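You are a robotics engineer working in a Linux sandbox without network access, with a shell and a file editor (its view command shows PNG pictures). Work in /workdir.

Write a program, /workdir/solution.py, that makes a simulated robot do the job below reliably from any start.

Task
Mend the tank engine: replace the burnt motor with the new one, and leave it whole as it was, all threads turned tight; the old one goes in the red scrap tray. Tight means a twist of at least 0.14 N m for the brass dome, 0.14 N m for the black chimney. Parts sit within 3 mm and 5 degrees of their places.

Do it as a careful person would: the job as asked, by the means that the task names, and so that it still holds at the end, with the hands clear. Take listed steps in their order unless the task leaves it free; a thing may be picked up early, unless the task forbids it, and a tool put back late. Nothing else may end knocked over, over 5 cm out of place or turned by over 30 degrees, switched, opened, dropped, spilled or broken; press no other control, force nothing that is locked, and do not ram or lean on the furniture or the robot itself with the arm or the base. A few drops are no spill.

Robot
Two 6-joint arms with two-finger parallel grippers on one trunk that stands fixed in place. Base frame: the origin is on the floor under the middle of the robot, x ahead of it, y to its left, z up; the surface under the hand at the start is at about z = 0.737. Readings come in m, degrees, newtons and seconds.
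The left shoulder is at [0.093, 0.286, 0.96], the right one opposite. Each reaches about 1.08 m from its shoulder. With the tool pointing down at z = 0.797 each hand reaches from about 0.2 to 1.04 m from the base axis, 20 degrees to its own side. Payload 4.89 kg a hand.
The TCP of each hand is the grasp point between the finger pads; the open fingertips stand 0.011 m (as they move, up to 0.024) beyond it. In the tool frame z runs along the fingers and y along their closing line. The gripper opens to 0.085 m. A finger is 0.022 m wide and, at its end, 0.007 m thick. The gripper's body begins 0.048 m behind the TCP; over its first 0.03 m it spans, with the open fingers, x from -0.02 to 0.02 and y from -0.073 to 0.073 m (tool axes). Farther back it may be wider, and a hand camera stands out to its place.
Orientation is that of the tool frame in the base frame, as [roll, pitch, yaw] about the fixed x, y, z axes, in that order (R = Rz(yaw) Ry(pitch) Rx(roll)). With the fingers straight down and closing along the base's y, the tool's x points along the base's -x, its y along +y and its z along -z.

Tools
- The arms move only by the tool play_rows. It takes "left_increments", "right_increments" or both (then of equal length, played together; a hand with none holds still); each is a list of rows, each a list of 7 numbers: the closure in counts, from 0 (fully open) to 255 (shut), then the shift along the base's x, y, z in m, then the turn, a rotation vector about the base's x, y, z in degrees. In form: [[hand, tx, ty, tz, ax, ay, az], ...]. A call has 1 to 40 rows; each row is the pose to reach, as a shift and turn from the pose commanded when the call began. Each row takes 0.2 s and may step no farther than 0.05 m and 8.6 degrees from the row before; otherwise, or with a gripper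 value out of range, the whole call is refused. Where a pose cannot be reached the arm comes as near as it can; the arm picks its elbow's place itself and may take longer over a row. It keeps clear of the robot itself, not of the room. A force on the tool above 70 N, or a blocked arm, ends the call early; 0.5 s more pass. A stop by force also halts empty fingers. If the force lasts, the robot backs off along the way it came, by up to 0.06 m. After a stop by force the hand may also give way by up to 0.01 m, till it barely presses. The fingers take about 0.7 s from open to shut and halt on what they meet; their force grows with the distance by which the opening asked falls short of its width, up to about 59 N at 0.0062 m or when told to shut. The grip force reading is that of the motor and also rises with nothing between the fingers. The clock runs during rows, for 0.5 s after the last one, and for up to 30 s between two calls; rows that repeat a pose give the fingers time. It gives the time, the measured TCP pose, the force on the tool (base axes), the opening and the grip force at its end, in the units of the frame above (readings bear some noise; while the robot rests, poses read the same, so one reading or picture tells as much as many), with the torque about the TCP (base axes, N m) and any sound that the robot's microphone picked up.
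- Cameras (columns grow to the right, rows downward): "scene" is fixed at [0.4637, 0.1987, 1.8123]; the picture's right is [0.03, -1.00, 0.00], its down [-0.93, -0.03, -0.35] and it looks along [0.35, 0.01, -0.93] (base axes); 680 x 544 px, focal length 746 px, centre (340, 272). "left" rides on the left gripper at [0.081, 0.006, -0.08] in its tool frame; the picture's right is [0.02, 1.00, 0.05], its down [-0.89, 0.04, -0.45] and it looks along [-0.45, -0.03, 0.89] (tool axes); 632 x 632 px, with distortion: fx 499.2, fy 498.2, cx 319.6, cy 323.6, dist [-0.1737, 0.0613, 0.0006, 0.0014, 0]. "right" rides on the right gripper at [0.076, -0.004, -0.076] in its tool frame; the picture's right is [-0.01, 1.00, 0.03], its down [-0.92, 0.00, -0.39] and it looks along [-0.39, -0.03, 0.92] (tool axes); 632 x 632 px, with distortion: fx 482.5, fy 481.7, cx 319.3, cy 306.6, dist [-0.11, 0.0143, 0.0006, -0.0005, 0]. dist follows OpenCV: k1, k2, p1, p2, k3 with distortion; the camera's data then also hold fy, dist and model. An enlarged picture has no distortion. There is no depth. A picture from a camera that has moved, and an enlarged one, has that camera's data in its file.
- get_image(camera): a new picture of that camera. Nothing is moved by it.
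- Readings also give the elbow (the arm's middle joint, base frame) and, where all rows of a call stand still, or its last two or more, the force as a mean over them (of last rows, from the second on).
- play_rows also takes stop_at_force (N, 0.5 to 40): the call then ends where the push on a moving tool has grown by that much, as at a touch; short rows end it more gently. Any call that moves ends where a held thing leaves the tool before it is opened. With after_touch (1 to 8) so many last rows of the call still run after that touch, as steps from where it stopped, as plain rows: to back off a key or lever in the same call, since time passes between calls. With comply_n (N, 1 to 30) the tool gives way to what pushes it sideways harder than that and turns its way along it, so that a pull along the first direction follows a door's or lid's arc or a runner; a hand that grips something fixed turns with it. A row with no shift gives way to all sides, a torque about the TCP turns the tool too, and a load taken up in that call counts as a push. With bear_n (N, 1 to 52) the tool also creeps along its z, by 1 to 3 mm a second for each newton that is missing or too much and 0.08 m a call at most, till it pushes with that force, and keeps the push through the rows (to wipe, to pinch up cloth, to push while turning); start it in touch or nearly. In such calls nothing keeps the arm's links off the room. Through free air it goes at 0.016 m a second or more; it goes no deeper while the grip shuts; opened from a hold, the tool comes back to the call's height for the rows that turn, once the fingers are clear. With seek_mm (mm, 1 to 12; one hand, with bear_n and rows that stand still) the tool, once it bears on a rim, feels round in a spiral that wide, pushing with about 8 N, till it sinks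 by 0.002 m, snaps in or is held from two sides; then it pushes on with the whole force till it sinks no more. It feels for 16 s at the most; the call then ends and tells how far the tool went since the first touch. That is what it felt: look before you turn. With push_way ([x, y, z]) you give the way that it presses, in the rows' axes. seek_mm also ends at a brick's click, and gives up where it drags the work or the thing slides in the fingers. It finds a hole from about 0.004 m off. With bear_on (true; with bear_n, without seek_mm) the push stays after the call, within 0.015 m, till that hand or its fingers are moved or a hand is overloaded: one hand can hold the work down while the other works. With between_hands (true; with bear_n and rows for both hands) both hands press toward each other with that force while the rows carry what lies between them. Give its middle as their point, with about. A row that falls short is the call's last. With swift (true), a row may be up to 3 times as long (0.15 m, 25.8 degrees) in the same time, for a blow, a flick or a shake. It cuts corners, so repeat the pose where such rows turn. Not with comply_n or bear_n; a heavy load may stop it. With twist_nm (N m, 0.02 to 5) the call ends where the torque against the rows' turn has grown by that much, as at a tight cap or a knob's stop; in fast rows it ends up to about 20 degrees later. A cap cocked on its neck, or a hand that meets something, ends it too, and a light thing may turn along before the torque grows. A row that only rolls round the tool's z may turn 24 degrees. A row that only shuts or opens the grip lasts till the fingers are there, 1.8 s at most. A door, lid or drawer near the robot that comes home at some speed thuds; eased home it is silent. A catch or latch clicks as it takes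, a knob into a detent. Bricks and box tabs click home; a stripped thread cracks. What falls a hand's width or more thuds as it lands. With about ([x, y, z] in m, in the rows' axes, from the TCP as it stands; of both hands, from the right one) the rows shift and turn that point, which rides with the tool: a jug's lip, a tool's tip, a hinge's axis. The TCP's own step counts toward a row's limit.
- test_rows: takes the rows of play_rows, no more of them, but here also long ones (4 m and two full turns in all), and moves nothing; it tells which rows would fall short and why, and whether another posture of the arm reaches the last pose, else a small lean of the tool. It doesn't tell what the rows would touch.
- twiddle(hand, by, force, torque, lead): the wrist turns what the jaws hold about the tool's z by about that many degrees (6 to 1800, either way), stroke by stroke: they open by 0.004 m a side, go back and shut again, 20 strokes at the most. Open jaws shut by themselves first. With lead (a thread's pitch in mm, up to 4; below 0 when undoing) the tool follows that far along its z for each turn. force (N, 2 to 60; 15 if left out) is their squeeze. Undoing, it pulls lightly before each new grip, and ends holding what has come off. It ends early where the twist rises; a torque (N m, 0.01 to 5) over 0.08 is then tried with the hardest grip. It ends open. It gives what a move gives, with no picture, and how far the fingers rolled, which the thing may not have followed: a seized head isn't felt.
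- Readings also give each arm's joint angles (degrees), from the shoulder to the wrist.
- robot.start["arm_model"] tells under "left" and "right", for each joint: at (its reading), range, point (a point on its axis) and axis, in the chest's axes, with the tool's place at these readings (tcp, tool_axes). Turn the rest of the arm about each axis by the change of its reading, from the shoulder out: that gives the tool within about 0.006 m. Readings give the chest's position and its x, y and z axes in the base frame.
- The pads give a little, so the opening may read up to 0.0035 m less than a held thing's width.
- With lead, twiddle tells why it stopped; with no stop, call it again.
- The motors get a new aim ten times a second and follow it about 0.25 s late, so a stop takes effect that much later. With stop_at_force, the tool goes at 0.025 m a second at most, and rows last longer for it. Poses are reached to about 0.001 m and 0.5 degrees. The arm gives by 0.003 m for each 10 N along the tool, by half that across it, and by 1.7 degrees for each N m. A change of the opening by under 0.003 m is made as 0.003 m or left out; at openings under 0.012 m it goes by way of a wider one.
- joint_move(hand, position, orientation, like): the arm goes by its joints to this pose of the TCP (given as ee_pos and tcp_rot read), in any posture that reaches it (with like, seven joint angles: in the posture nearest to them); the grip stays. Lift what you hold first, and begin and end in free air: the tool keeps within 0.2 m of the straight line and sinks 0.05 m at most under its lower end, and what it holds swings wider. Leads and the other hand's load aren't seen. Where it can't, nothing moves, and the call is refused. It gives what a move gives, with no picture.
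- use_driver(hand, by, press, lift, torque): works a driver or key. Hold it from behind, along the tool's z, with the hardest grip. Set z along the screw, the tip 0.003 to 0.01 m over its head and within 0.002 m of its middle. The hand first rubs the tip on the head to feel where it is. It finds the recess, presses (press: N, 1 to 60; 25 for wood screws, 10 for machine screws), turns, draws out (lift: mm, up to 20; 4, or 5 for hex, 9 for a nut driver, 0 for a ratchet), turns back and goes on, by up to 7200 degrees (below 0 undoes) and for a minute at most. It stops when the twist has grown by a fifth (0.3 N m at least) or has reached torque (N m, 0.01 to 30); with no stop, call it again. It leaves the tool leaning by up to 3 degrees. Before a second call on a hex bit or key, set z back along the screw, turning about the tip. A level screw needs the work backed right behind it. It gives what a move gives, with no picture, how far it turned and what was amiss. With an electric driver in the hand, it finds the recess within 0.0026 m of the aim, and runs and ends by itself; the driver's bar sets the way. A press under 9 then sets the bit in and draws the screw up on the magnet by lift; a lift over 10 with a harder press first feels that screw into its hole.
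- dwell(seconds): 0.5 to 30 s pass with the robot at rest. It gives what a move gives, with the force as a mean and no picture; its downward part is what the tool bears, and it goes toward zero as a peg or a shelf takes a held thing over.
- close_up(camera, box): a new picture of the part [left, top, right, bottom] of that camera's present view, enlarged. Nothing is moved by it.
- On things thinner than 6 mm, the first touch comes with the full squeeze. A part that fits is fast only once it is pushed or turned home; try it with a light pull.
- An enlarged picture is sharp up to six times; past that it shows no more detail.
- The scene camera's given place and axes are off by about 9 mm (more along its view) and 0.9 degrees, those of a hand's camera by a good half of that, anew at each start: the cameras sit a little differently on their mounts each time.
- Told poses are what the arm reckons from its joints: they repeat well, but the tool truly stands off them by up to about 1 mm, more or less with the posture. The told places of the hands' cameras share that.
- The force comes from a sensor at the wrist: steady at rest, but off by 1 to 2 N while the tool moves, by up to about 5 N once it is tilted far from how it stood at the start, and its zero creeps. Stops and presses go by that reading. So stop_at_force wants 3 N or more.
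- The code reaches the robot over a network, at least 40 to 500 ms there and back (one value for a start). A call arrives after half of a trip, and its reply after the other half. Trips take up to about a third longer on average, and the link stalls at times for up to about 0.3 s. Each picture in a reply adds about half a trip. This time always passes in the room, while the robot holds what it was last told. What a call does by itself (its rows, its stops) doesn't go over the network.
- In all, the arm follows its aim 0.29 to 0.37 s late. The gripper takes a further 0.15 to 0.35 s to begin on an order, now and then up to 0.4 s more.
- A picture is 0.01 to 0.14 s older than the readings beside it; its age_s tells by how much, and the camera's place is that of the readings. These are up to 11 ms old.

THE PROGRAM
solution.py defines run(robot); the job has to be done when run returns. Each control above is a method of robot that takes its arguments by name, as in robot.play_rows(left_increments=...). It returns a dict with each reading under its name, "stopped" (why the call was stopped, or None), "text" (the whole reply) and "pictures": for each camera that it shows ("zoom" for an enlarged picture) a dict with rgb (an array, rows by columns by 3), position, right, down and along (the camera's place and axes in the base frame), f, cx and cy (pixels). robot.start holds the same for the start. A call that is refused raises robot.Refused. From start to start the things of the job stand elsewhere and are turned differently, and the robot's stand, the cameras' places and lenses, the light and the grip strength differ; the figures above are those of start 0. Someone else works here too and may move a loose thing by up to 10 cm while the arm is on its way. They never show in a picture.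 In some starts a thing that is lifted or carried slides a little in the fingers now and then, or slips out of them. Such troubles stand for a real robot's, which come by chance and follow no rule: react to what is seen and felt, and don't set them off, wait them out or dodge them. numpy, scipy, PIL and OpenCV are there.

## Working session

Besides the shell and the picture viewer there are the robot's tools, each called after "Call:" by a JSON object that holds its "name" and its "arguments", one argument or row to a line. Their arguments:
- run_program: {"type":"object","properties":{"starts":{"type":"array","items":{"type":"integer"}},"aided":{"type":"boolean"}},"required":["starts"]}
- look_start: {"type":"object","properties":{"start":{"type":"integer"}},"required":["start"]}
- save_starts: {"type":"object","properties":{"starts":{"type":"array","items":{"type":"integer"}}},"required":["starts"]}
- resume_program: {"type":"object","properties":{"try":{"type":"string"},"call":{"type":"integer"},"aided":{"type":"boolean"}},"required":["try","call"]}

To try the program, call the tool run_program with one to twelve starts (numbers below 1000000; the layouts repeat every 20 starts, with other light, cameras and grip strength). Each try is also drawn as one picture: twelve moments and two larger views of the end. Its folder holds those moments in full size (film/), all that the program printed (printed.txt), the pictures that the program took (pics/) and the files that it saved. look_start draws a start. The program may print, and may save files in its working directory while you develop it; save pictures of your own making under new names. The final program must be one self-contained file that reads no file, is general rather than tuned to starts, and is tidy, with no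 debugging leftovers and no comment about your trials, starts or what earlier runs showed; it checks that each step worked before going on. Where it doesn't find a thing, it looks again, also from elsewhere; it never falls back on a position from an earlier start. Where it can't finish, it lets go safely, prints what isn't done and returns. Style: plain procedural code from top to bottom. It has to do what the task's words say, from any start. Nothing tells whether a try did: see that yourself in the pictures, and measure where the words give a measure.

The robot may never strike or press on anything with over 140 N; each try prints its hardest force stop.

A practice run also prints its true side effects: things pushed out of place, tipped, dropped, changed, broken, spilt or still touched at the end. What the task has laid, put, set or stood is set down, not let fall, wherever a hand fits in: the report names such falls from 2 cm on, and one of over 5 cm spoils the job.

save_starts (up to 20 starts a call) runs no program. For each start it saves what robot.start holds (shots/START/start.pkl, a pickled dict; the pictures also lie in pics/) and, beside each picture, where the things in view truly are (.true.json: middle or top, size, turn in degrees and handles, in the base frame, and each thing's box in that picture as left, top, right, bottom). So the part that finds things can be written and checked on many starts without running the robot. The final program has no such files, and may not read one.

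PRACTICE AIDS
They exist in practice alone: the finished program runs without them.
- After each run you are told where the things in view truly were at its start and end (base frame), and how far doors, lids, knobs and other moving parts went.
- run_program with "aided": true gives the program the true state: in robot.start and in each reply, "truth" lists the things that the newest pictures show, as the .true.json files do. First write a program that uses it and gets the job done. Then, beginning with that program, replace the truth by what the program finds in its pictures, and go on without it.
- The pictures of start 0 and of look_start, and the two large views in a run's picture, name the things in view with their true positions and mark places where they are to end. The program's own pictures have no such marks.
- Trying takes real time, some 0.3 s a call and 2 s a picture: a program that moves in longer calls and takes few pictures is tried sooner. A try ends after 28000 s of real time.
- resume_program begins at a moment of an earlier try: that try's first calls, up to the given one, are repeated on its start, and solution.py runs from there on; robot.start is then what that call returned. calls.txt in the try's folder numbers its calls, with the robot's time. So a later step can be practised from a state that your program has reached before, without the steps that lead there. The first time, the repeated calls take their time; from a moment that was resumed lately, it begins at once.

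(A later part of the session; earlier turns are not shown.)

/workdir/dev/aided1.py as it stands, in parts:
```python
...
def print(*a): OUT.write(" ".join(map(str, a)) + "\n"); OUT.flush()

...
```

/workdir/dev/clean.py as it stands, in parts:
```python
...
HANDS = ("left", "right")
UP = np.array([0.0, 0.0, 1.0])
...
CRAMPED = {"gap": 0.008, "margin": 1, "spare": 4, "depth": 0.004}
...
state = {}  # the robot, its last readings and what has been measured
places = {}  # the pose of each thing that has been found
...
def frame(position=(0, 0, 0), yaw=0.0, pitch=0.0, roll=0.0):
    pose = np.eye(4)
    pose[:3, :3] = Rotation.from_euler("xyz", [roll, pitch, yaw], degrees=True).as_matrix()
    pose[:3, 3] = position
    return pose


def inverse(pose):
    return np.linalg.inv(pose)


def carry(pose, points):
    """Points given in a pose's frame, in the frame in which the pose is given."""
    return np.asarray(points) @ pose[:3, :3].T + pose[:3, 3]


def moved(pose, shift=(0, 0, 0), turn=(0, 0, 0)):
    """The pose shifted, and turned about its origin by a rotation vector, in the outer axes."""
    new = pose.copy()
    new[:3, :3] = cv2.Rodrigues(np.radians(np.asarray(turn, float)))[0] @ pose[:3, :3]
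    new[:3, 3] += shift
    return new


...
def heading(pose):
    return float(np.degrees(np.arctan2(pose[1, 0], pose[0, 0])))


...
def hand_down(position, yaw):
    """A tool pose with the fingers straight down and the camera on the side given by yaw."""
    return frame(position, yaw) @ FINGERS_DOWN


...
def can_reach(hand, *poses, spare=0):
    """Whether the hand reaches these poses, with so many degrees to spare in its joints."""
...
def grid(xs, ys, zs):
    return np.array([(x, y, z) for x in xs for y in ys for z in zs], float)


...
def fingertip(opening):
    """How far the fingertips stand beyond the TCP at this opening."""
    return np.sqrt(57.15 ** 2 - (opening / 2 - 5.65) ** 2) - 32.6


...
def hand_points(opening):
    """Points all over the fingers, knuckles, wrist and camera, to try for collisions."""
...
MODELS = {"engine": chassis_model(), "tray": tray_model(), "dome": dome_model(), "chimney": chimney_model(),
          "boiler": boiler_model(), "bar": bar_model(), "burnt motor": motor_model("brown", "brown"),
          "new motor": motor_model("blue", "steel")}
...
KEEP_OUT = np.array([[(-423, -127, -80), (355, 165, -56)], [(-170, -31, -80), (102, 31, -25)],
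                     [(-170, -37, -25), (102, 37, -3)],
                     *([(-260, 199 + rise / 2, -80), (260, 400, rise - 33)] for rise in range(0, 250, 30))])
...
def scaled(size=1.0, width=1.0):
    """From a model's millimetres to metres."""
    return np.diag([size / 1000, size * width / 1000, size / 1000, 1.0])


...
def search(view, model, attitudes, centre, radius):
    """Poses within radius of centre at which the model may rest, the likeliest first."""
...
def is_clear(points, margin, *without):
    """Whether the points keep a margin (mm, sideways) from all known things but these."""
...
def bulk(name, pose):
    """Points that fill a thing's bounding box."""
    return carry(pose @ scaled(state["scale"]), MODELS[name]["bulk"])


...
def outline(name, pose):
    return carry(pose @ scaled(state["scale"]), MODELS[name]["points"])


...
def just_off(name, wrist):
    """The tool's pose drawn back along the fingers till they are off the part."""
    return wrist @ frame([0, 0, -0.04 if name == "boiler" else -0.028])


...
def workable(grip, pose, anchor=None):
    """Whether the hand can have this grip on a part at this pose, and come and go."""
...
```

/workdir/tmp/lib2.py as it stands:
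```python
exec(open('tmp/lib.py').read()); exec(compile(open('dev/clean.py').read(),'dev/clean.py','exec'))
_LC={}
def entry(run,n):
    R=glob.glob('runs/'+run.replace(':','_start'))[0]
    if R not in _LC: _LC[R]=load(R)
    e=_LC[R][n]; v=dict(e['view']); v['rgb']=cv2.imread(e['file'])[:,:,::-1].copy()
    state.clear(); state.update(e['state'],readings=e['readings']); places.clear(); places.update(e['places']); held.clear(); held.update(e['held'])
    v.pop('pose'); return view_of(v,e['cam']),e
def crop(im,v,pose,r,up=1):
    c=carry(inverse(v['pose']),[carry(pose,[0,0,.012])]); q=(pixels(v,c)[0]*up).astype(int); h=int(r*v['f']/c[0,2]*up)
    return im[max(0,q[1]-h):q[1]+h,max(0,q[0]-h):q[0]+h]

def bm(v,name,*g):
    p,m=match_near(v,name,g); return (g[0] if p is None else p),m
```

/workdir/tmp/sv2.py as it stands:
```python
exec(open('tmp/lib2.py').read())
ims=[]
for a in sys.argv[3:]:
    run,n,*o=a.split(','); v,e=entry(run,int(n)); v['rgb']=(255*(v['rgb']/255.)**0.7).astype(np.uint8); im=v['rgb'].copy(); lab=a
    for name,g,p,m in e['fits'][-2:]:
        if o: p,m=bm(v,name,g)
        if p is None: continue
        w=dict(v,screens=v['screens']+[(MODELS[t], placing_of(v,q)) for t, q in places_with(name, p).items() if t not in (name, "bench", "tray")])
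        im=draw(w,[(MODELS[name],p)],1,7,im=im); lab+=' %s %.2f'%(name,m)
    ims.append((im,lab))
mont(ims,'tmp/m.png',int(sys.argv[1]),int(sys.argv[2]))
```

```bash
cd /workdir && awk '/BRING \(.bar., .engine/{p=1} p' runs/024_start113/out.txt | cut -c1-170 | grep -v "match 0\.[0-5]" | head -40
```

```text
 458.4 BRING ('bar', 'engine')
 458.4   grip right (0.0 0.0 26.6 | yaw 0.0 tilt 0.0) 0.02
 464.7     v45 bar match 0.94 (619.4 47.8 743.2 | yaw -93.1 tilt 0.1) d (-0.1 0.3 0.1 | yaw 0.0 tilt 0.0) 
 475.1   take True
 475.1 Error SLIP bar 3.6
 478.9       TEXT right {} [-0.4 -0.6 -0.1] heard: thud
 482.6   FIND ('bar', array([ 0.8165, -0.1596]), array([ 0.6665, -0.1596]), array([ 0.99707606, -0.15986724]))
 488.3     v46 bar match 0.95 (772.1 -114.9 755.6 | yaw 85.5 tilt 0.1) d (-0.3 -0.5 6.2 | yaw -4.5 tilt 0.1) 
 488.3     v46 bar match 0.95 (772.1 -114.9 755.6 | yaw 85.5 tilt 0.1) d (-0.3 -0.5 6.2 | yaw -4.5 tilt 0.1) 
 488.3     v46 bar match 0.95 (771.9 -114.5 754.5 | yaw 86.2 tilt 4.0) d (0.1 -0.4 5.1 | yaw -3.8 tilt 4.0) 
 488.3     v46 bar match 0.95 (771.9 -114.5 754.5 | yaw 86.2 tilt 4.0) d (0.1 -0.4 5.1 | yaw -3.8 tilt 4.0) 
 488.3     v46 bar match 0.85 (766.1 -114.8 760.4 | yaw 85.9 tilt 90.0) d (-0.1 0.4 -0.8 | yaw -0.0 tilt 4.1) 
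 488.3     v46 bar match 0.85 (766.1 -114.8 760.4 | yaw 85.9 tilt 90.0) d (-0.1 0.4 -0.8 | yaw -0.0 tilt 4.1) 
 488.3     v46 bar match 0.67 (766.1 -115.0 760.5 | yaw 89.1 tilt 94.0) d (-0.4 0.5 -0.8 | yaw 0.5 tilt 4.1) 
 488.3     v46 bar match 0.67 (766.1 -115.0 760.5 | yaw 89.1 tilt 94.0) d (-0.4 0.5 -0.8 | yaw 0.5 tilt 4.1) 
 488.3     v47 bar match 0.98 (773.4 -114.4 750.6 | yaw 86.3 tilt 3.6) d (0.6 -1.3 -4.9 | yaw 0.7 tilt 3.6) 
 488.3   FOUND bar (-42.2 -46.2 -53.7 | yaw -0.4 tilt 3.6)
 488.3   is_at bar engine False (-43.0 -46.1 -74.2 | yaw -0.5 tilt 3.7)
 507.6 checked (0.5 0.0 0.1 | yaw 0.3 tilt 0.1) False
 507.6 Error no grip
 507.6 Error make_room bar
 507.6   is_at dome tray False (-241.1 -152.7 2.9 | yaw 155.7 tilt 0.1)
 507.6   is_at chimney tray False (-277.0 -229.8 3.1 | yaw 155.9 tilt 0.1)
 507.6   is_at boiler tray False (-362.7 -131.1 -10.6 | yaw -114.0 tilt 0.0)
 507.6   is_at burnt motor tray True (-2.9 -4.7 6.4 | yaw -114.5 tilt 0.1)
 507.6   grip right (0.0 0.0 29.0 | yaw 0.0 tilt 0.0) 0.02
 512.4     v51 dome match 0.95 (729.8 -113.2 755.9 | yaw 176.6 tilt 0.1) d (-0.2 -0.1 0.2 | yaw -0.0 tilt 0.0) 
 523.7   take True
 532.4   lower down (132.0 -89.9 -48.9 | yaw -90.0 tilt 0.0) True short 0.3
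 536.3     v52 dome match 0.96 (720.3 -285.3 755.9 | yaw 176.5 tilt 0.1) d (0.3 -0.5 0.2 | yaw -0.1 tilt 0.0) 
 536.3   FIND ('bar', array([ 0.77339855, -0.11440868]))
 542.3     v53 bar match 0.93 (772.0 -114.6 754.7 | yaw -93.1 tilt 3.6) d (0.1 -1.5 4.0 | yaw 0.6 tilt 0.1) 
 542.3     v53 bar match 0.94 (771.8 -114.7 754.6 | yaw -93.9 tilt 3.1) d (0.2 -1.7 4.0 | yaw -0.2 tilt 2.6) 
 542.3     v53 bar match 0.61 (818.4 -166.3 826.2 | yaw -92.1 tilt 1.9) d (6.6 1.7 -7.6 | yaw 0.9 tilt 2.0) 
 542.3     v53 bar match 0.93 (772.3 -114.9 754.2 | yaw 85.7 tilt 0.0) d (1.1 -0.5 4.9 | yaw -4.3 tilt 0.0) 
 542.3     v53 bar match 0.93 (772.4 -114.9 754.1 | yaw 85.7 tilt 0.0) d (-0.6 0.9 4.8 | yaw 3.2 tilt 0.0) 
 542.3     v53 bar match 0.94 (771.8 -114.8 754.5 | yaw 85.8 tilt 2.7) d (1.1 0.0 5.1 | yaw -4.2 tilt 2.7) 
 542.3     v53 bar match 0.94 (771.8 -114.9 754.5 | yaw 85.4 tilt 2.8) d (-0.7 1.5 5.2 | yaw 2.9 tilt 2.8) 
 542.3     v53 bar match 0.70 (766.8 -114.9 760.0 | yaw 89.2 tilt 90.0) d (-0.5 0.0 1.2 | yaw -0.0 tilt 0.8) 
 542.3     v53 bar match 0.91 (767.4 -114.4 763.7 | yaw 85.9 tilt 90.1) d (-1.7 3.7 -1.2 | yaw -0.0 tilt 3.4) 
```

```bash
cd /workdir && awk '/BRING \(.bar., .engine/{p=1} p' runs/024_start113/out.txt | grep -v " match \|is_at\|FIND\|checked" | cut -c1-130 | sed -n 8,40p; cat tmp/t33.py; cat dev/e_models.py
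```

```text
 507.6 Error make_room bar
 507.6   grip right (0.0 0.0 29.0 | yaw 0.0 tilt 0.0) 0.02
 523.7   take True
 532.4   lower down (132.0 -89.9 -48.9 | yaw -90.0 tilt 0.0) True short 0.3
 542.3   FOUND bar (-41.9 -47.7 -49.0 | yaw -0.8 tilt 2.9)
 561.6 Error no grip
 561.6 Error make_room bar
 561.6   grip right (0.0 0.0 39.8 | yaw 0.0 tilt 0.0) 0.02
 577.7   take True
 586.6   lower down (-210.2 -89.9 -48.9 | yaw -90.0 tilt 0.0) True short 1.0
 596.4   FOUND bar (-41.6 -47.7 -48.5 | yaw -1.4 tilt 2.8)
 615.8 Error no grip
 615.8 Error make_room bar
 620.5   FOUND bar (-41.6 -47.6 -49.2 | yaw -1.4 tilt 2.6)
 640.0 Error no grip
 640.0 Error make_room bar
 645.0   FOUND bar (-41.6 -47.6 -49.2 | yaw -1.4 tilt 2.4)
 664.1 Error no grip
 664.1 Error make_room bar
 669.0   FOUND bar (-41.4 -47.2 -48.9 | yaw -1.1 tilt 2.7)
 688.4 Error no grip
 688.4 Error make_room bar
 692.9   FOUND bar (-41.8 -47.4 -48.7 | yaw -1.1 tilt 2.5)
 711.9 Error no grip
 711.9 Error make_room bar
 716.8   FOUND bar (-41.7 -47.4 -48.8 | yaw -1.1 tilt 2.3)
 736.0 Error no grip
 736.0 Error make_room bar
 741.0   FOUND bar (-41.7 -47.4 -49.1 | yaw -1.2 tilt 2.8)
 760.6 Error no grip
 760.6 Error make_room bar
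 765.2   FOUND bar (-41.5 -47.5 -48.8 | yaw -1.4 tilt 3.0)
 784.4 Error no grip
exec(open('tmp/lib2.py').read())
fp=lambda P:"(%.0f %.0f %.0f y%.0f t%.0f)"%(*(P[:3,3]*1000),heading(P),angle_between(P[:3,2],UP))
for a in sys.argv[1:]:
    run,t,name,anchor=a.split(','); R=glob.glob('runs/'+run.replace(':','_start'))[0]; L=load(R); _LC[R]=L
    n=next(k for k,e in enumerate(L) if e['readings']['clock']>float(t)); v,e=entry(run,n)
    class Rb: start=pickle.load(open('shots/%d/start.pkl'%(int(run.split(':')[1])%20),'rb'))
    state['robot']=Rb; t=time.time(); g=choose_grip(name,anchor)
    print(a,fp(inverse(places['bench'])@places[name]),g and (g['hand'],fp(g['grasp']@FINGERS_DOWN),g['gap']),'%.1fs'%(time.time()-t), g is None and choose_drag(name) is not None)


def fingertip(opening):
    """How far the fingertips stand beyond the TCP at this opening."""
    return np.sqrt(57.15 ** 2 - (opening / 2 - 5.65) ** 2) - 32.6


def pad_face(opening, y):
    corners = [(x, max(z, 5)) for x, z in rounded(21.9, 42.5, 4.8)[:12] + [(-10.95, 0), (10.95, 0)]]
    return [(x, y, z - 42.5 + fingertip(opening)) for x, z in corners]


def pads_model(opening):
    solids, lines = [], []
    for side in (-1, 1):
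        inner, seam, outer = (pad_face(opening, side * (opening / 2 + y)) for y in (0.07, 1.65, 6.7))
        solids.append(inner + outer)
        lines += [[seam[-1], seam[0]], [inner[-1], outer[-1]]]
    return shape(solids, lines)


def fingers_model(opening):
    """A roomy outline of all that the fingers hide from the hand's camera."""
    tip, solids = fingertip(opening), []
    for side in (-1, 1):
        y = side * (opening / 2 + np.array([-4, -0.3, 6, 14, 24, 40]))
        solids += [grid((-12, 12), y[1:4], (tip + 1, tip - 60)),
                   np.vstack([grid((-9, 9), y[2:4], [tip - 4]), grid((-14, 14), y[2:5], [tip - 36])]),
                   grid((-20, 20), y, (tip - 35, tip - 70))]
    return shape(solids)


def hand_points(opening):
    """Points all over the fingers, knuckles, wrist and camera, to try for collisions."""
    tip, half = fingertip(opening), opening / 2
    side = np.vstack([pad_face(opening, half), pad_face(opening, half + 7),
                      grid((-8, 0, 8), [half + 14], [tip - 7]),
                      grid(np.linspace(-20, 20, 6), np.linspace(half, half + 24, 4), [tip - 36]),
                      grid(np.linspace(-20, 20, 6), np.linspace(half, min(half + 50, 73), 6), [-36])])
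    return np.vstack([side, side * [1, -1, 1], ring(43, -78), ring(48, -160), ring(48, -240),
                      grid(np.linspace(50, 110, 8), np.linspace(-30, 30, 8), [-66])])


def dome_model():
    return shape([turned([(13.15, 0), (11.7, 2.8)]), turned([(11.7, 1), (11.7, 15.15), (9.25, 21), (3, 22.5)])],
                 [ring(9.25, 21), ring(2.6, 0)], [("brass", turned([(11.7, 9), (5, 22.1)], count=8))])


def chimney_model():
    return shape([turned([(12.2, 0), (8.75, 5.25)]), turned([(8.75, 1), (8.75, 32)]),
                  turned([(8.75, 27.8), (11.35, 31.05), (10.45, 35.35)])],
                 [ring(6.75, 35.35), ring(10.45, 35.35), ring(2.6, 0)],
                 [("copper", turned([(8.6, 35.4), (11, 33.2)], count=8)),
                  ("black", turned([(3, 35.4), (8.8, 16)], count=6)), ("black", turned([(11, 2)], count=16))])


def boiler_model():
    flank = [(25.3, 0)] + [(25.3 * np.cos(a), 28.7 + 25.43 * np.sin(a)) for a in np.linspace(0, 1.184, 8)]
    section = flank + [(-y, z) for y, z in flank[::-1]]
    spots = section[4:14:3] + [(-25.4, 12), (25.4, 12), (-10, -0.1), (10, -0.1)]
    return shape([across(section, -83.85, 61.5)],
                 [across(section, 22.55), ring(4.05, 52.25, -STUD, 16), ring(4.05, 52.25, STUD, 16)],
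                 [("green", across(spots, -68, -20, 5)), ("black", across(spots, 30, 54))])


def bar_model():
    return shape([grid((-53.5, 53.5), (-10.65, 10.65), (0, 11.65))],
                 [rectangle(-53.5, 53.5, 10.65, 11.65), ring(3.2, 11.65, -STUD, 16), ring(3.2, 11.65, STUD, 16)],
                 [("brass", across([(-5, 11.7), (5, 11.7), (-10.7, 6), (10.7, 6), (0, -0.1)], -30, -10, 10, 30))])


def motor_model(cap_colour, can_colour):
    section = rounded(25.3, 20.45, 4.95)
    pinion = [(y, z + 10.2) for y, z, _ in ring(4, 0, count=12)]
    spots = [(-12.7, 10), (-6, 20.5), (0, 20.5), (6, 20.5), (12.7, 10), (0, -0.1)]
    return shape([across(section, -19.35, 19.35), across(pinion, -30.6, -22.9)],
                 [across(section, x) for x in (-19.35, 12.7, 19.35)],
                 [(cap_colour, across(spots, 16)), (can_colour, across(spots, -16, -12, 6, 10))])


def chassis_model():
    roof = [(35.75 * t, 73 - 8.5 * t * t) for t in np.linspace(-1, 1, 9)]
    solids = [grid((-138.5, 70.85), (-35.9, 35.9), (-0.5, 0)), grid((-136.3, -87), (-32.7, 32.7), (0, 64.5)),
              across(roof, -138.9, -84.95)]
    lines = []
    for end in (-1, 1):
        solids += [turned([(4.9, 0), (4.9, 20.9)], end * STUD, 16),
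                   turned([(2.45, 20.9), (2.45, 60.3), (1.5, 61.25)], end * STUD, 16),
                   grid(CRADLE + end * np.array([20.3, 23]), (-16.25, 16.25), (0, 5.7))]
        bracket = [(23, 16.25), (11.7, 16.25), (11.7, 13.55), (20.3, 13.55)]
        bracket += [(x, -y) for x, y in bracket[::-1]] + bracket[:1]
        lines += [ring(4.9, 20.9, end * STUD, 16), [(CRADLE + end * x, y, 5.7) for x, y in bracket]]
    return shape(solids, lines, [("black", grid((-60, -20, 20, 50, 65), (-30, 30), [0]))])


def tray_model():
    rim, foot = ([(x, y - width / 2, z) for x, y in rounded(long, width, 8)]
                 for long, width, z in ((121, 93.2, 24.9), (108, 82, 0)))
    return shape([rim + foot], paint=[("red", grid((-45, -15, 15, 45), (-32, 0, 32), [25]))])


MODELS = {"engine": chassis_model(), "tray": tray_model(), "dome": dome_model(), "chimney": chimney_model(),
          "boiler": boiler_model(), "bar": bar_model(), "burnt motor": motor_model("brown", "brown"),
          "new motor": motor_model("blue", "steel")}
NUTS, LONG_PARTS, MOTORS = ("dome", "chimney"), ("boiler", "bar"), ("burnt motor", "new motor")

# Each part's seat on the deck, the height and width at which it is gripped, and its way out of
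# the seat. The boiler's way leans forward, clear of the cab's roof.
PARTS = {"dome": {"seat": (-STUD, 0, 52.8), "height": 12, "width": 23.4, "way": [(0, 0, 14)]},
         "chimney": {"seat": (STUD, 0, 52.8), "height": 23, "width": 22.0, "way": [(0, 0, 14)]},
         "boiler": {"seat": (0, 0, 0), "height": 24, "width": 50.6, "way": [(0, 0, 16), (3.5, 0, 79)]},
         "bar": {"seat": (0, 0, 20.7), "height": 9.5, "width": 21.3, "way": [(0, 0, 46)]},
         "burnt motor": {"seat": (CRADLE, 0, 0), "height": 15, "width": 25.3, "way": [(0, 0, 13)]},
         "new motor": {"seat": (CRADLE, 0, 0), "height": 15, "width": 25.3, "way": [(0, 0, 13)]}}

# Where the jaws close on a part that lies on its side: y, z, the roll of their closing line, the width.
SIDE_PINCH = {"dome": (0, 11.2, 90, 22.5), "chimney": (0, 17.7, 90, 35.4),
              "boiler": (2.8, 23.4, 62, 62.7), "bar": (4, 5.8, 90, 11.7)}
SETTLES = {"boiler": 22, "bar": 50}  # a roll from which the part sinks back onto its underside

# Opposite corners of the board, the track and the running gear, and of steps round the leaning leaflet.
KEEP_OUT = np.array([[(-423, -127, -80), (355, 165, -56)], [(-170, -31, -80), (102, 31, -25)],
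                     [(-170, -37, -25), (102, 37, -3)],
                     *([(-260, 199 + rise / 2, -80), (260, 400, rise - 33)] for rise in range(0, 250, 30))])

# Least and greatest hue, saturation and brightness.
COLOURS = {"brass": ((18, 0.36, 25), (60, 1, 256)), "copper": ((5, 0.3, 30), (42, 1, 256)),
           "green": ((72, 0.14, 20), (158, 1, 256)), "black": ((-60, 0, 0), (300, 0.43, 150)),
           "brown": ((4, 0.17, 15), (36, 0.68, 170)), "red": ((-14, 0.48, 35), (18, 1, 256)),
           "blue": ((196, 0.14, 35), (256, 1, 256)), "steel": ((-60, 0, 60), (300, 0.48, 256))}
METALS = ("brass", "copper", "steel")
```

```bash
cd /workdir && cat > tmp/t43.py <<'E'
exec(open('tmp/t33.py').read())
pose, points = places[name], carry(scaled(), hand_points(0))
top = np.r_[bulk(name, pose).mean(0)[:2], outline(name, pose)[:, 2].max()]
def hits(P,margin):
    out=[]
    for nm in set(places)-{name}:
        local = carry(inverse(places[nm] @ scaled(state["scale"])), P); boxes = KEEP_OUT if nm == "bench" else MODELS[nm]["boxes"]
        m=np.array([margin,margin,.5]); h=np.all((local > boxes[:, :1] - m) & (local < boxes[:, 1:] + m), axis=2)
        for b in np.where(h.any(1))[0]: out.append((nm,int(b),local[h[b]][0].round()))
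    return out
for reach, lean, way in grid((0.04, 0.08), (0, 20, 40), (-90,)):
    along = frame(top, heading(places["bench"]) + way)
    stages = [moved(pose, share * reach * along[:3, 0] + 0.004 * UP) for share in (0, 0.35, 0.7, 1)]
    print(reach,lean,way,[is_clear(bulk(name, stage), margin, name) for stage, margin in zip(stages[1:], (0, 0, 32))])
    for hand in HANDS[1:]:
        for yaw in (0,180):
            wrist = along @ frame(pitch=lean) @ hand_down([-lean / 4000, 0, fingertip(0) / 1000], yaw)
            grip = {"name": name, "hand": hand, "grasp": inverse(pose) @ wrist, "points": points, **CRAMPED}
            w=stages[0]@grip['grasp']
            print('  ',hand,yaw,[workable(grip,s) for s in stages],hits(carry(w,points),1),hits(carry(just_off(name,w),points),1),can_reach(hand,w,spare=4))
E
python tmp/t43.py 024:113,735,bar,engine
```

```text
024:113,735,bar,engine (-42 -47 -49 y-1 t2) None 0.1s False
0.04 0.0 -90.0 [True, True, True]
   right 0 [False, True, True, True] [('engine', 1, array([-94., -27.,  28.]))] [('engine', 0, array([-43., -37.,  -0.])), ('engine', 1, array([-94., -27.,  57.])), ('bench', 2, array([-43., -38.,  -3.]))] True
   right 180 [False, False, False, False] [('engine', 1, array([-94., -27.,  28.])), ('engine', 4, array([-39.,   3.,  59.]))] [('engine', 0, array([-43., -37.,  -0.])), ('engine', 1, array([-94., -27.,  57.])), ('bench', 2, array([-43., -38.,  -3.]))] True
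0.04 20.0 -90.0 [True, True, True]
   right 0 [False, True, True, True] [('bench', 2, array([-43., -34., -25.]))] [] True
   right 180 [False, True, True, True] [('bench', 2, array([-43., -35., -23.]))] [] True
0.04 40.0 -90.0 [True, True, True]
   right 0 [False, False, False, False] [('bench', 2, array([-43., -36., -23.]))] [] True
   right 180 [False, True, True, True] [('bench', 2, array([-43., -35., -16.]))] [] True
0.08 0.0 -90.0 [True, True, True]
   right 0 [False, True, True, True] [('engine', 1, array([-94., -27.,  28.]))] [('engine', 0, array([-43., -37.,  -0.])), ('engine', 1, array([-94., -27.,  57.])), ('bench', 2, array([-43., -38.,  -3.]))] True
   right 180 [False, False, False, True] [('engine', 1, array([-94., -27.,  28.])), ('engine', 4, array([-39.,   3.,  59.]))] [('engine', 0, array([-43., -37.,  -0.])), ('engine', 1, array([-94., -27.,  57.])), ('bench', 2, array([-43., -38.,  -3.]))] True
0.08 20.0 -90.0 [True, True, True]
   right 0 [False, True, True, True] [('bench', 2, array([-43., -34., -25.]))] [] True
   right 180 [False, True, True, True] [('bench', 2, array([-43., -35., -23.]))] [] True
0.08 40.0 -90.0 [True, True, True]
   right 0 [False, False, False, True] [('bench', 2, array([-43., -36., -23.]))] [] True
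   right 180 [False, True, True, True] [('bench', 2, array([-43., -35., -16.]))] [] True
```

```bash
cd /workdir && ls dev; grep -n "def grid" -A3 dev/b_geom.py; cat dev/z_resume.py 2>/dev/null | head -30; grep -n " 50[0-9]\.[0-9] s" runs/024_start113/calls.txt
```

```text
P.json
a_head.py
aided1.py
b_geom.py
ba.py
base.py
c_arm.py
cal.py
clean.py
clean_v1.py
clean_v2.py
clean_v3.py
clean_v4.py
clean_v5.py
clean_v6.py
d_shape.py
data.py
e1.py
e2.py
e3.py
e4.py
e5.py
e_models.py
f_fit.py
g_search.py
h_sight.py
i_plan.py
j_task.py
mont.py
pm.py
show.py
summ.py
summ1.py
z_break.py
z_log.py
z_slip.py
z_slip2.py
201:201 503.5 s play_rows
202:202 504.0 s get_image
203:203 507.6 s play_rows
204:204 508.1 s get_image
```

```bash
cd /workdir && grep -n "def grid" -A3 dev/clean.py; grep -n " 73[0-9]\.[0-9] s" runs/024_start113/calls.txt; cat tmp/lib2.py | head -30;  grep -v " match \|is_at\|FIND" runs/024_start131/out.txt | awk '$1>479 && $1<530' | cut -c1-150;  grep -n " 49[0-9]\.[0-9] s\| 50[0-3]\.[0-9] s" runs/024_start131/calls.txt
```

```text
307:def grid(xs, ys, zs):
308-    return np.array([(x, y, z) for x in xs for y in ys for z in zs], float)
309-
310-
297:297 731.8 s play_rows
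298:298 732.2 s get_image
299:299 736.0 s play_rows
300:300 736.5 s get_image
301:301 739.7 s play_rows
exec(open('tmp/lib.py').read()); exec(compile(open('dev/clean.py').read(),'dev/clean.py','exec'))
_LC={}
def entry(run,n):
    R=glob.glob('runs/'+run.replace(':','_start'))[0]
    if R not in _LC: _LC[R]=load(R)
    e=_LC[R][n]; v=dict(e['view']); v['rgb']=cv2.imread(e['file'])[:,:,::-1].copy()
    state.clear(); state.update(e['state'],readings=e['readings']); places.clear(); places.update(e['places']); held.clear(); held.update(e['held'])
    v.pop('pose'); return view_of(v,e['cam']),e
def crop(im,v,pose,r,up=1):
    c=carry(inverse(v['pose']),[carry(pose,[0,0,.012])]); q=(pixels(v,c)[0]*up).astype(int); h=int(r*v['f']/c[0,2]*up)
    return im[max(0,q[1]-h):q[1]+h,max(0,q[0]-h):q[0]+h]

def bm(v,name,*g):
    p,m=match_near(v,name,g); return (g[0] if p is None else p),m
 479.7 Error rival boiler 0.70 0.92
 479.7   FOUND boiler (-13.1 -238.6 -10.5 | yaw 2.8 tilt 179.8)
 497.8 checked (-0.6 0.0 -0.0 | yaw 0.1 tilt 0.2) False
 497.8 Error no grip
 497.8 Error make_room boiler
 519.2 Error dragged boiler [-0.04   0.005  0.   ]
 527.7   FOUND boiler (-9.0 -267.8 -62.4 | yaw 0.5 tilt 7.3)
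236:236 494.3 s play_rows
237:237 494.5 s get_image
238:238 497.8 s play_rows
239:239 498.0 s get_image
240:240 503.7 s play_rows
```

```bash
cd /workdir && grep -v "is_at\|FIND\|checked" runs/024_start131/out.txt | awk '$1>520' | awk '{k=$1" "$2; if ($0 ~ / match /) {l[k]=$0; if (k!=p && p in l && pm) print l[p]; p=k; pm=1} else {if (pm) print l[p]; pm=0; print}}' | cut -c1-150 | head -36
```

```text
 527.7     v64 boiler match 0.52 (420.0 -142.4 770.6 | yaw -89.9 tilt 88.7) d (2.9 6.2 3.2 | yaw 0.3 tilt 1.3) 
 527.7     v65 boiler match 0.66 (439.1 -143.8 744.1 | yaw -97.0 tilt 7.3) d (1.2 1.2 -1.2 | yaw 0.9 tilt 4.7) 
 527.7   FOUND boiler (-9.0 -267.8 -62.4 | yaw 0.5 tilt 7.3)
 545.8   grip right (0.0 0.0 37.6 | yaw 0.0 tilt 0.0) 0.02
 551.1     v69 boiler match 0.49 (439.5 -138.4 754.6 | yaw -94.0 tilt 7.2) d (-4.7 -1.4 10.8 | yaw 3.1 tilt 0.7) 
 556.8     v70 boiler match 0.54 (419.6 -142.3 769.5 | yaw -89.9 tilt 88.4) d (1.2 7.2 2.6 | yaw 0.4 tilt 1.6) 
 556.8     v71 boiler match 0.67 (438.9 -142.7 742.8 | yaw -96.3 tilt 6.8) d (0.0 0.3 -0.4 | yaw -0.1 tilt 0.0) 
 556.8   FOUND boiler (-10.1 -268.1 -63.6 | yaw 1.2 tilt 6.8)
 574.3   take True
 577.6     v72 engine match 1.00 (703.5 -187.1 806.9 | yaw -97.2 tilt 0.2) d (0.2 0.1 0.4 | yaw 0.1 tilt 0.0) 
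 579.5     v73 engine match 1.00 (703.3 -187.1 807.1 | yaw -97.2 tilt 0.1) d (0.1 -0.2 0.2 | yaw 0.1 tilt 0.0) 
 579.5     v74 boiler match 0.45 (704.2 -190.1 906.2 | yaw -96.4 tilt 0.4) d (-0.6 1.3 12.6 | yaw 0.8 tilt 0.2) HELD
 579.5   lower engine False short 86.5
 588.5   lower down (-9.7 -208.7 -61.1 | yaw -0.0 tilt 0.0) True short -1.5
 591.9     v75 boiler match 0.34 (502.6 -149.5 744.8 | yaw -97.1 tilt 0.2) d (-1.3 4.3 1.0 | yaw 0.1 tilt 0.1) 
 597.6     v76 boiler match 0.65 (547.0 -156.1 771.0 | yaw -99.0 tilt 90.9) d (2.4 -5.8 -5.2 | yaw -1.8 tilt 1.7) 
 597.6     v77 boiler match 0.75 (530.7 -155.1 747.4 | yaw -98.0 tilt 6.2) d (-0.1 -0.3 -0.2 | yaw 0.0 tilt 0.2) 
 597.6 Error rival boiler 0.75 0.87
 597.6   FOUND boiler (-9.7 -175.5 -59.0 | yaw -0.6 tilt 6.2)
 615.7   grip right (0.0 0.0 37.6 | yaw 0.0 tilt 0.0) 0.02
 620.3     v81 boiler match 0.38 (525.3 -155.3 752.4 | yaw -98.6 tilt 7.6) d (1.2 -4.8 5.5 | yaw -0.1 tilt 4.9) 
 626.4     v82 boiler match 0.82 (540.8 -133.6 796.2 | yaw 83.3 tilt 176.9) d (3.5 9.8 7.5 | yaw -0.8 tilt 3.1) 
 626.4     v83 boiler match 0.74 (528.9 -155.1 747.6 | yaw -97.9 tilt 4.6) d (-0.1 -0.6 -0.3 | yaw 0.2 tilt 1.8) 
 626.4 Error rival boiler 0.74 0.84
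 626.4   FOUND boiler (-9.5 -177.3 -58.9 | yaw -0.4 tilt 4.6)
 643.0   take True
 645.9     v84 engine match 0.97 (702.9 -186.9 806.8 | yaw -96.9 tilt 0.2) d (0.2 -0.5 0.4 | yaw 0.4 tilt 0.0) 
 647.7     v85 engine match 0.96 (702.9 -187.0 807.0 | yaw -96.8 tilt 0.2) d (0.1 -0.0 0.2 | yaw 0.1 tilt 0.0) 
 647.7     v86 boiler match 0.46 (702.4 -190.5 908.8 | yaw -96.6 tilt 0.5) d (0.2 0.2 15.1 | yaw 0.6 tilt 0.2) HELD
 647.7   lower engine False short 86.7
 656.5   lower down (-9.7 -208.7 -61.1 | yaw -0.0 tilt 0.0) True short 3.7
 660.1     v87 boiler match 0.32 (497.9 -150.8 749.2 | yaw -97.1 tilt 0.0) d (-0.2 0.2 0.2 | yaw 0.1 tilt 0.0) 
 665.6     v88 boiler match 0.75 (518.8 -154.2 773.3 | yaw -97.2 tilt 88.8) d (3.0 -3.5 -2.2 | yaw 2.8 tilt 1.2) 
 665.6     v89 boiler match 0.89 (478.1 -148.7 772.9 | yaw -98.3 tilt 88.1) d (-0.3 0.2 0.9 | yaw 0.2 tilt 0.8) 
 665.6 Error rival boiler 0.76 0.89
 665.6   FOUND boiler (-9.2 -228.4 -33.6 | yaw -0.8 tilt 88.1)
```

View /workdir/runs/024_start131/film.png

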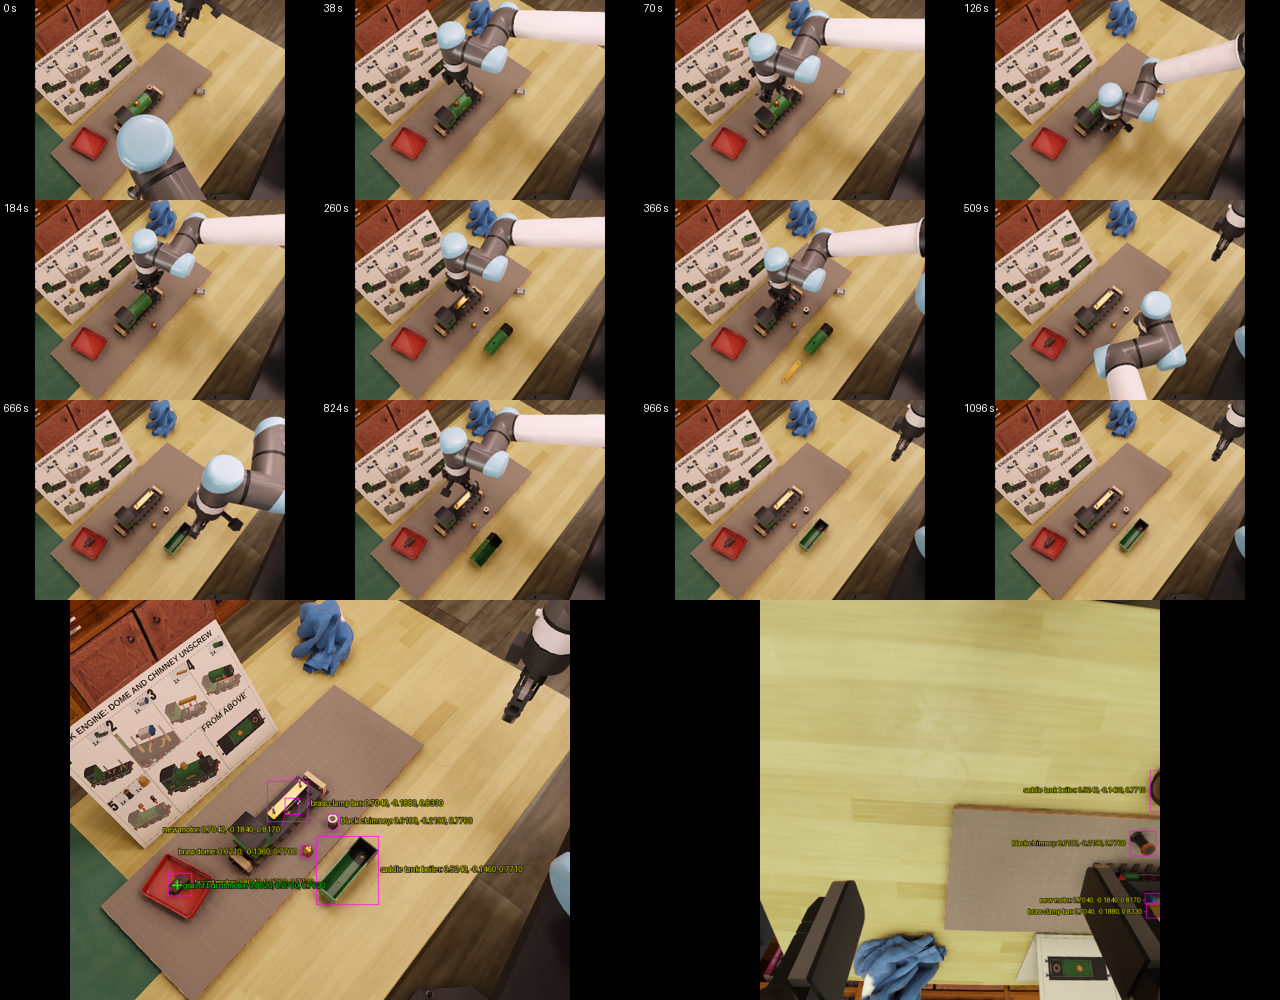

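```bash
cd /workdir && python - <<'E'
import glob,re,collections
n=0; ev=collections.Counter(); res=[]
for f in sorted(glob.glob('runs/0[12]*/out.txt')):
    if int(f[5:8])<13: continue
    L=open(f).read().split('\n'); n+=1; part=None
    for i,l in enumerate(L):
        m=re.search(r"BRING \('([a-z ]+)'",l)
        if m: part=m.group(1)
        forced='SLIP' in l
        nat='left the tool' in l and not any('SLIP' in x for x in L[max(0,i-3):i])
        if nat: ev[part,'thud' in l]+=1
        if (nat or forced) and part=='boiler':
            fo=next((x for x in L[i:] if 'FOUND boiler' in x),'')
            res.append(('N' if nat else 'F')+(re.search(r'tilt (\d+)',fo).group(1) if fo else '?'))
print(n,'tries',dict(ev)); print(res)
E
```

```text
112 tries {('new motor', True): 2, ('dome', False): 6, ('boiler', False): 8, ('burnt motor', True): 1, ('bar', False): 5, ('burnt motor', False): 3, ('new motor', False): 2, ('boiler', True): 1, ('dome', True): 2, ('bar', True): 1}
['N0', 'N0', 'F90', 'F0', 'F180', 'F0', 'F0', 'F95', 'N85', 'N90', 'F0', 'F0', 'F0', 'F0', 'F180', 'N10', 'F0', 'F0', 'F2', 'F0', 'F0', 'F15', 'F0', 'F1', 'F0', 'F0', 'F12', 'F0', 'N0', 'N0', 'N0', 'F14', 'N0', 'F0', 'F179']
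```

```bash
cd /workdir && python tmp/sv2.py 4 320 024:131,58 024:131,64 024:131,65 024:131,71 024:131,74 024:131,77 024:131,83 024:131,89 >/dev/null; cat dev/f_fit.py | sed -n '/^def refine/,$p'
```

```text
(no output)
```

View /workdir/tmp/m.png

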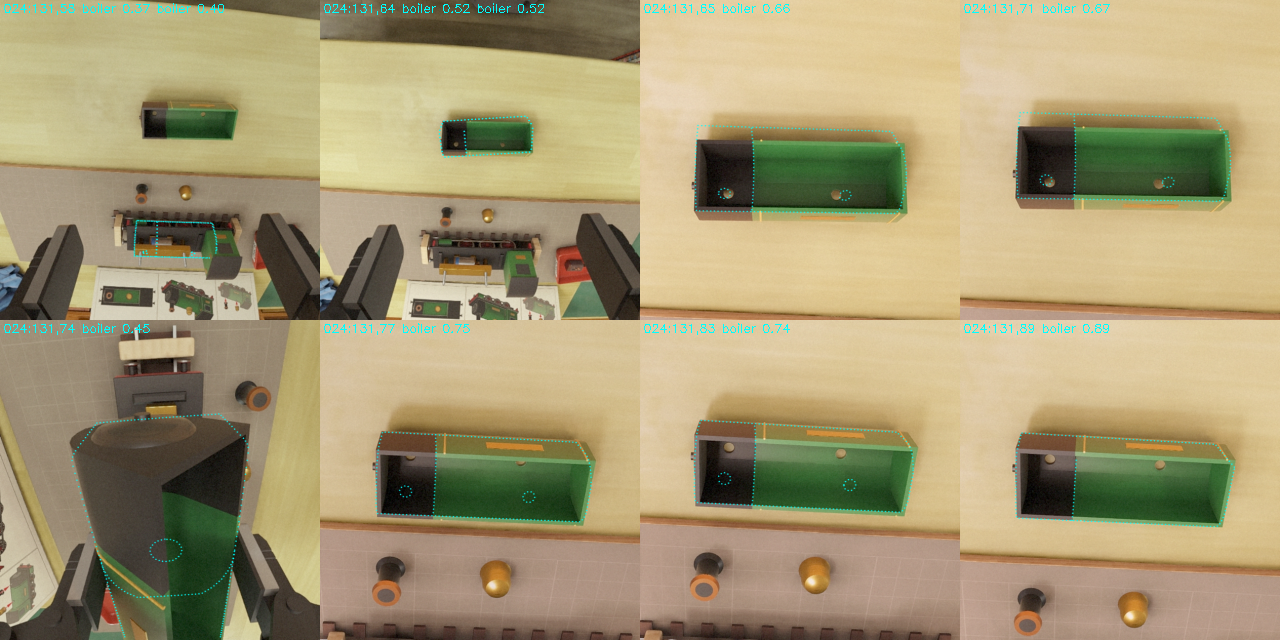

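```bash
cd /workdir && grep -n "^def refine" -A28 dev/clean.py; grep -n "^def rectangle" -A4 dev/clean.py; cat tmp/sv2.py; cat tmp/t27.py; cat dev/g_search.py
```

```text
637:def refine(views, model, pose, slack, others=(), exposed=0.0):
638-    """Fit a model near a pose, with other (model, pose) pairs in the way: pose, scale and match.
639-
640-    The match runs from 0 to 1. It is the share of edges found, less if the colours are wrong,
641-    and nothing unless the exposed share of the model is in sight.
642-    """
643-    def placing(view):
644-        return lambda n: inverse(view["pose"]) @ nudged(pose, n) @ scaled(state["scale"] + n[6], 1 + n[7])
645-
646-    def screens(view):
647-        return view["screens"] + [(thing, placing_of(view, place)) for thing, place in others]
648-
649-    sideways, height, tilt, yaw, size, width = np.array(slack) + 1e-5
650-    numbers, shares = fit([(view, model, placing(view), screens(view)) for view in views],
651-                          [sideways, sideways, height, tilt, tilt, yaw, size, width], slack[0])
652-    view, found = views[0], placing(views[0])(numbers)
653-    right = [has_colour(view["smooth"][None, spots[:, 1], spots[:, 0]], colour).mean()
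654-             for colour, spots in paint_samples(view, model, found, screens(view))]
655-    in_sight = visible(view, carry(found, model["bulk"]), screens(view)).mean() >= exposed
656-    match = in_sight * np.mean(shares) * min(1, 0.5 + 1.5 * min(right, default=0))
657-    return nudged(pose, numbers), state["scale"] + numbers[6], match
658-
659-
660-# ---------------------------------------------------------------- searching pictures
661-
662-def overhead(view, centre, size, step):
663-    """The view turned to look straight down, size pixels wide, each a step wide at the centre."""
664-    pose = hand_down(view["pose"][:3, 3], 0)
665-    middle = carry(inverse(pose), centre)
326:def rectangle(x0, x1, half, z):
327-    return [(x0, -half, z), (x1, -half, z), (x1, half, z), (x0, half, z), (x0, -half, z)]
328-
329-
330-def rounded(width, height, radius):
exec(open('tmp/lib2.py').read())
ims=[]
for a in sys.argv[3:]:
    run,n,*o=a.split(','); v,e=entry(run,int(n)); v['rgb']=(255*(v['rgb']/255.)**0.7).astype(np.uint8); im=v['rgb'].copy(); lab=a
    for name,g,p,m in e['fits'][-2:]:
        if o: p,m=bm(v,name,g)
        if p is None: continue
        w=dict(v,screens=v['screens']+[(MODELS[t], placing_of(v,q)) for t, q in places_with(name, p).items() if t not in (name, "bench", "tray")])
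        im=draw(w,[(MODELS[name],p)],1,7,im=im); lab+=' %s %.2f'%(name,m)
    ims.append((im,lab))
mont(ims,'tmp/m.png',int(sys.argv[1]),int(sys.argv[2]))
exec(open('tmp/lib2.py').read())
ims=[]
fp=lambda P:"(%.0f %.0f %.0f y%.0f t%.0f)"%(*(P[:3,3]*1000),heading(P),angle_between(P[:3,2],UP))
for a in sys.argv[1:]:
    run,n=a.split(','); n=int(n)
    v,e=entry(run,n); name=e['fits'][0][0]; spot=v['tool'][:2,3]+[0.06,0]
    M=[]; _f=best_match
    best_match=lambda *a:(M.append(_f(*a)),M[-1])[1]
    P=likely_poses(v,name,spot); G=clusters(P,0.045)[:3]; best_match=_f; sc=lambda p:[m[1] for m in M if m[0] is p][0]
    print(a,name,' '.join('%.2f%s'%(sc(p),fp(inverse(places['bench'])@p)) for p in P[:6]))
    im=v['rgb'].copy()
    for g,col in zip(G,[(0,255,255),(255,0,255),(0,0,255)]): im=draw(v,[(MODELS[name],g[0])],1,4,col,im=im)
    ims.append((im,'%s,%d'%(run,n)))
mont(ims,'tmp/m.png',min(3,len(ims)),500)


def scaled(size=1.0, width=1.0):
    """From a model's millimetres to metres."""
    return np.diag([size / 1000, size * width / 1000, size / 1000, 1.0])


def nudged(pose, numbers):
    return moved(pose, numbers[:3], numbers[3:6])


def placing_of(view, pose):
    return inverse(view["pose"]) @ pose @ scaled(state["scale"])


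def has_colour(image, colour):
    top, bottom = image.max(2), image.min(2)
    hue = (cv2.cvtColor(image, cv2.COLOR_RGB2HSV)[..., 0] + 60) % 360 - 60
    values = np.dstack([hue, (top - bottom) / (top + 20), top])
    glare = (top > 245) & (colour in METALS)
    return glare | np.all((values >= COLOURS[colour][0]) & (values <= COLOURS[colour][1]), axis=2)


def paint_samples(view, model, placing, screens=()):
    """The pixels at which a model's patches of colour should show, as (colour, pixels) pairs."""
    samples = []
    for colour, points in model["paint"]:
        points = carry(placing, points)
        seen = visible(view, points, [(model, placing), *screens])
        if seen.any():
            samples.append((colour, pixels(view, points[seen]).round().astype(int)))
    return samples


def refine(views, model, pose, slack, others=(), exposed=0.0):
    """Fit a model near a pose, with other (model, pose) pairs in the way: pose, scale and match.

    The match runs from 0 to 1. It is the share of edges found, less if the colours are wrong,
    and nothing unless the exposed share of the model is in sight.
    """
    def placing(view):
        return lambda n: inverse(view["pose"]) @ nudged(pose, n) @ scaled(state["scale"] + n[6], 1 + n[7])

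    def screens(view):
        return view["screens"] + [(thing, placing_of(view, place)) for thing, place in others]

    sideways, height, tilt, yaw, size, width = np.array(slack) + 1e-5
    numbers, shares = fit([(view, model, placing(view), screens(view)) for view in views],
                          [sideways, sideways, height, tilt, tilt, yaw, size, width], slack[0])
    view, found = views[0], placing(views[0])(numbers)
    right = [has_colour(view["smooth"][None, spots[:, 1], spots[:, 0]], colour).mean()
             for colour, spots in paint_samples(view, model, found, screens(view))]
    in_sight = visible(view, carry(found, model["bulk"]), screens(view)).mean() >= exposed
    match = in_sight * np.mean(shares) * min(1, 0.5 + 1.5 * min(right, default=0))
    return nudged(pose, numbers), state["scale"] + numbers[6], match


# ---------------------------------------------------------------- searching pictures

def overhead(view, centre, size, step):
    """The view turned to look straight down, size pixels wide, each a step wide at the centre."""
    pose = hand_down(view["pose"][:3, 3], 0)
    middle = carry(inverse(pose), centre)
    spread = (np.arange(size) + 0.5 - size / 2) * step
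    ground = middle + np.dstack([*np.meshgrid(spread, spread), np.zeros((size, size))]).reshape(-1, 3)
    spots = pixels(view, carry(inverse(view["pose"]) @ pose, ground)).astype(np.float32)
    soft = cv2.GaussianBlur(view["rgb"].astype(np.float32), (0, 0), 0.45 * step * view["f"] / length(middle))
    cx, cy = size / 2 - middle[:2] / step
    rgb = cv2.remap(soft, spots.reshape(size, size, 2), None, cv2.INTER_LINEAR, borderMode=cv2.BORDER_REPLICATE)
    return {"rgb": rgb, "valid": in_picture(view, spots).reshape(size, size), "pose": pose, "cx": cx, "cy": cy,
            "f": middle[2] / step, "fy": middle[2] / step, "dist": np.zeros(5)}


def evidence(flat, colours):
    """Maps of where a view has edges of twelve directions, and where it has these colours."""
    dx, dy = cv2.Sobel(flat["rgb"], -1, 1, 0), cv2.Sobel(flat["rgb"], -1, 0, 1)
    doubled = np.arctan2(2 * (dx * dy).sum(2), (dx * dx - dy * dy).sum(2))
    power = (dx * dx + dy * dy).sum(2)
    crests = power / (cv2.dilate(power, None) + 3000)
    maps = {k: crests * np.maximum(np.cos(doubled - k * np.pi / 6), 0) ** 3 for k in range(12)}
    maps.update({colour: has_colour(flat["rgb"], colour) for colour in colours})
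    maps = {key: (image * flat["valid"]).astype(np.float32) for key, image in maps.items()}
    return {key: 0.7 * cv2.dilate(image, None) + 0.3 * image for key, image in maps.items()}


def search(view, model, attitudes, centre, radius):
    """Poses within radius of centre at which the model may rest, the likeliest first."""
    extent = np.linalg.norm(model["points"], axis=1).max() / 1000
    step = max(0.0015, extent / 36)
    half = int(min(radius, 0.11 * length(view["pose"][:3, 3] - centre)) / step)
    count = int(np.ceil(radius / (half * step) - 0.1))
    heights = carry(attitudes[0], model["points"])[:, 2] / 1000
    flat = overhead(view, centre + UP * np.ptp(heights) / 2, 2 * (count * half + int(1.6 * extent / step)), step)
    maps = evidence(flat, {colour for colour, _ in model["paint"]})
    tiles = (2 * np.arange(count) + 1 - count) * half * step
    found = []

    def window(key, x, y):
        return maps[key][y - half:y + half + 1, x - half:x + half + 1]

    for tile in grid(tiles, tiles, [0]) + centre:
        for attitude in attitudes:
            pose = moved(attitude, tile - UP * carry(attitude, model["points"])[:, 2].min() / 1000)
            placing = placing_of(flat, pose)
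            tints = [np.mean([window(colour, x, y) for x, y in spots], axis=0)
                     for colour, spots in paint_samples(flat, model, placing)
                     if in_picture(flat, spots, half).all()]
            if not tints or np.min(tints, axis=0).max() < 0.3:
                continue
            pairs, along, normals = edge_samples(flat, model, placing, 2)
            spots = pixels(flat, carry(placing, on_edges(model, pairs, along))).round().astype(int)
            keys = np.round(np.arctan2(normals[:, 1], normals[:, 0]) * 12 / np.pi).astype(int) % 12
            edges = sum(window(*sample) for sample in np.c_[keys, spots][in_picture(flat, spots, half)])
            score = edges / len(keys) * np.minimum(0.2 + 1.2 * np.min(tints, axis=0), 1)
            y, x = np.unravel_index(score.argmax(), score.shape)
            found.append((score.max(), moved(pose, [(x - half) * step, (half - y) * step, 0])))
    poses = []
    for _, pose in sorted(found, key=lambda entry: -entry[0]):
        if len(poses) < 24 and sum(length((pose - taken)[:3, 3]) < extent for taken in poses) < 2:
            poses.append(pose)
    return poses
```

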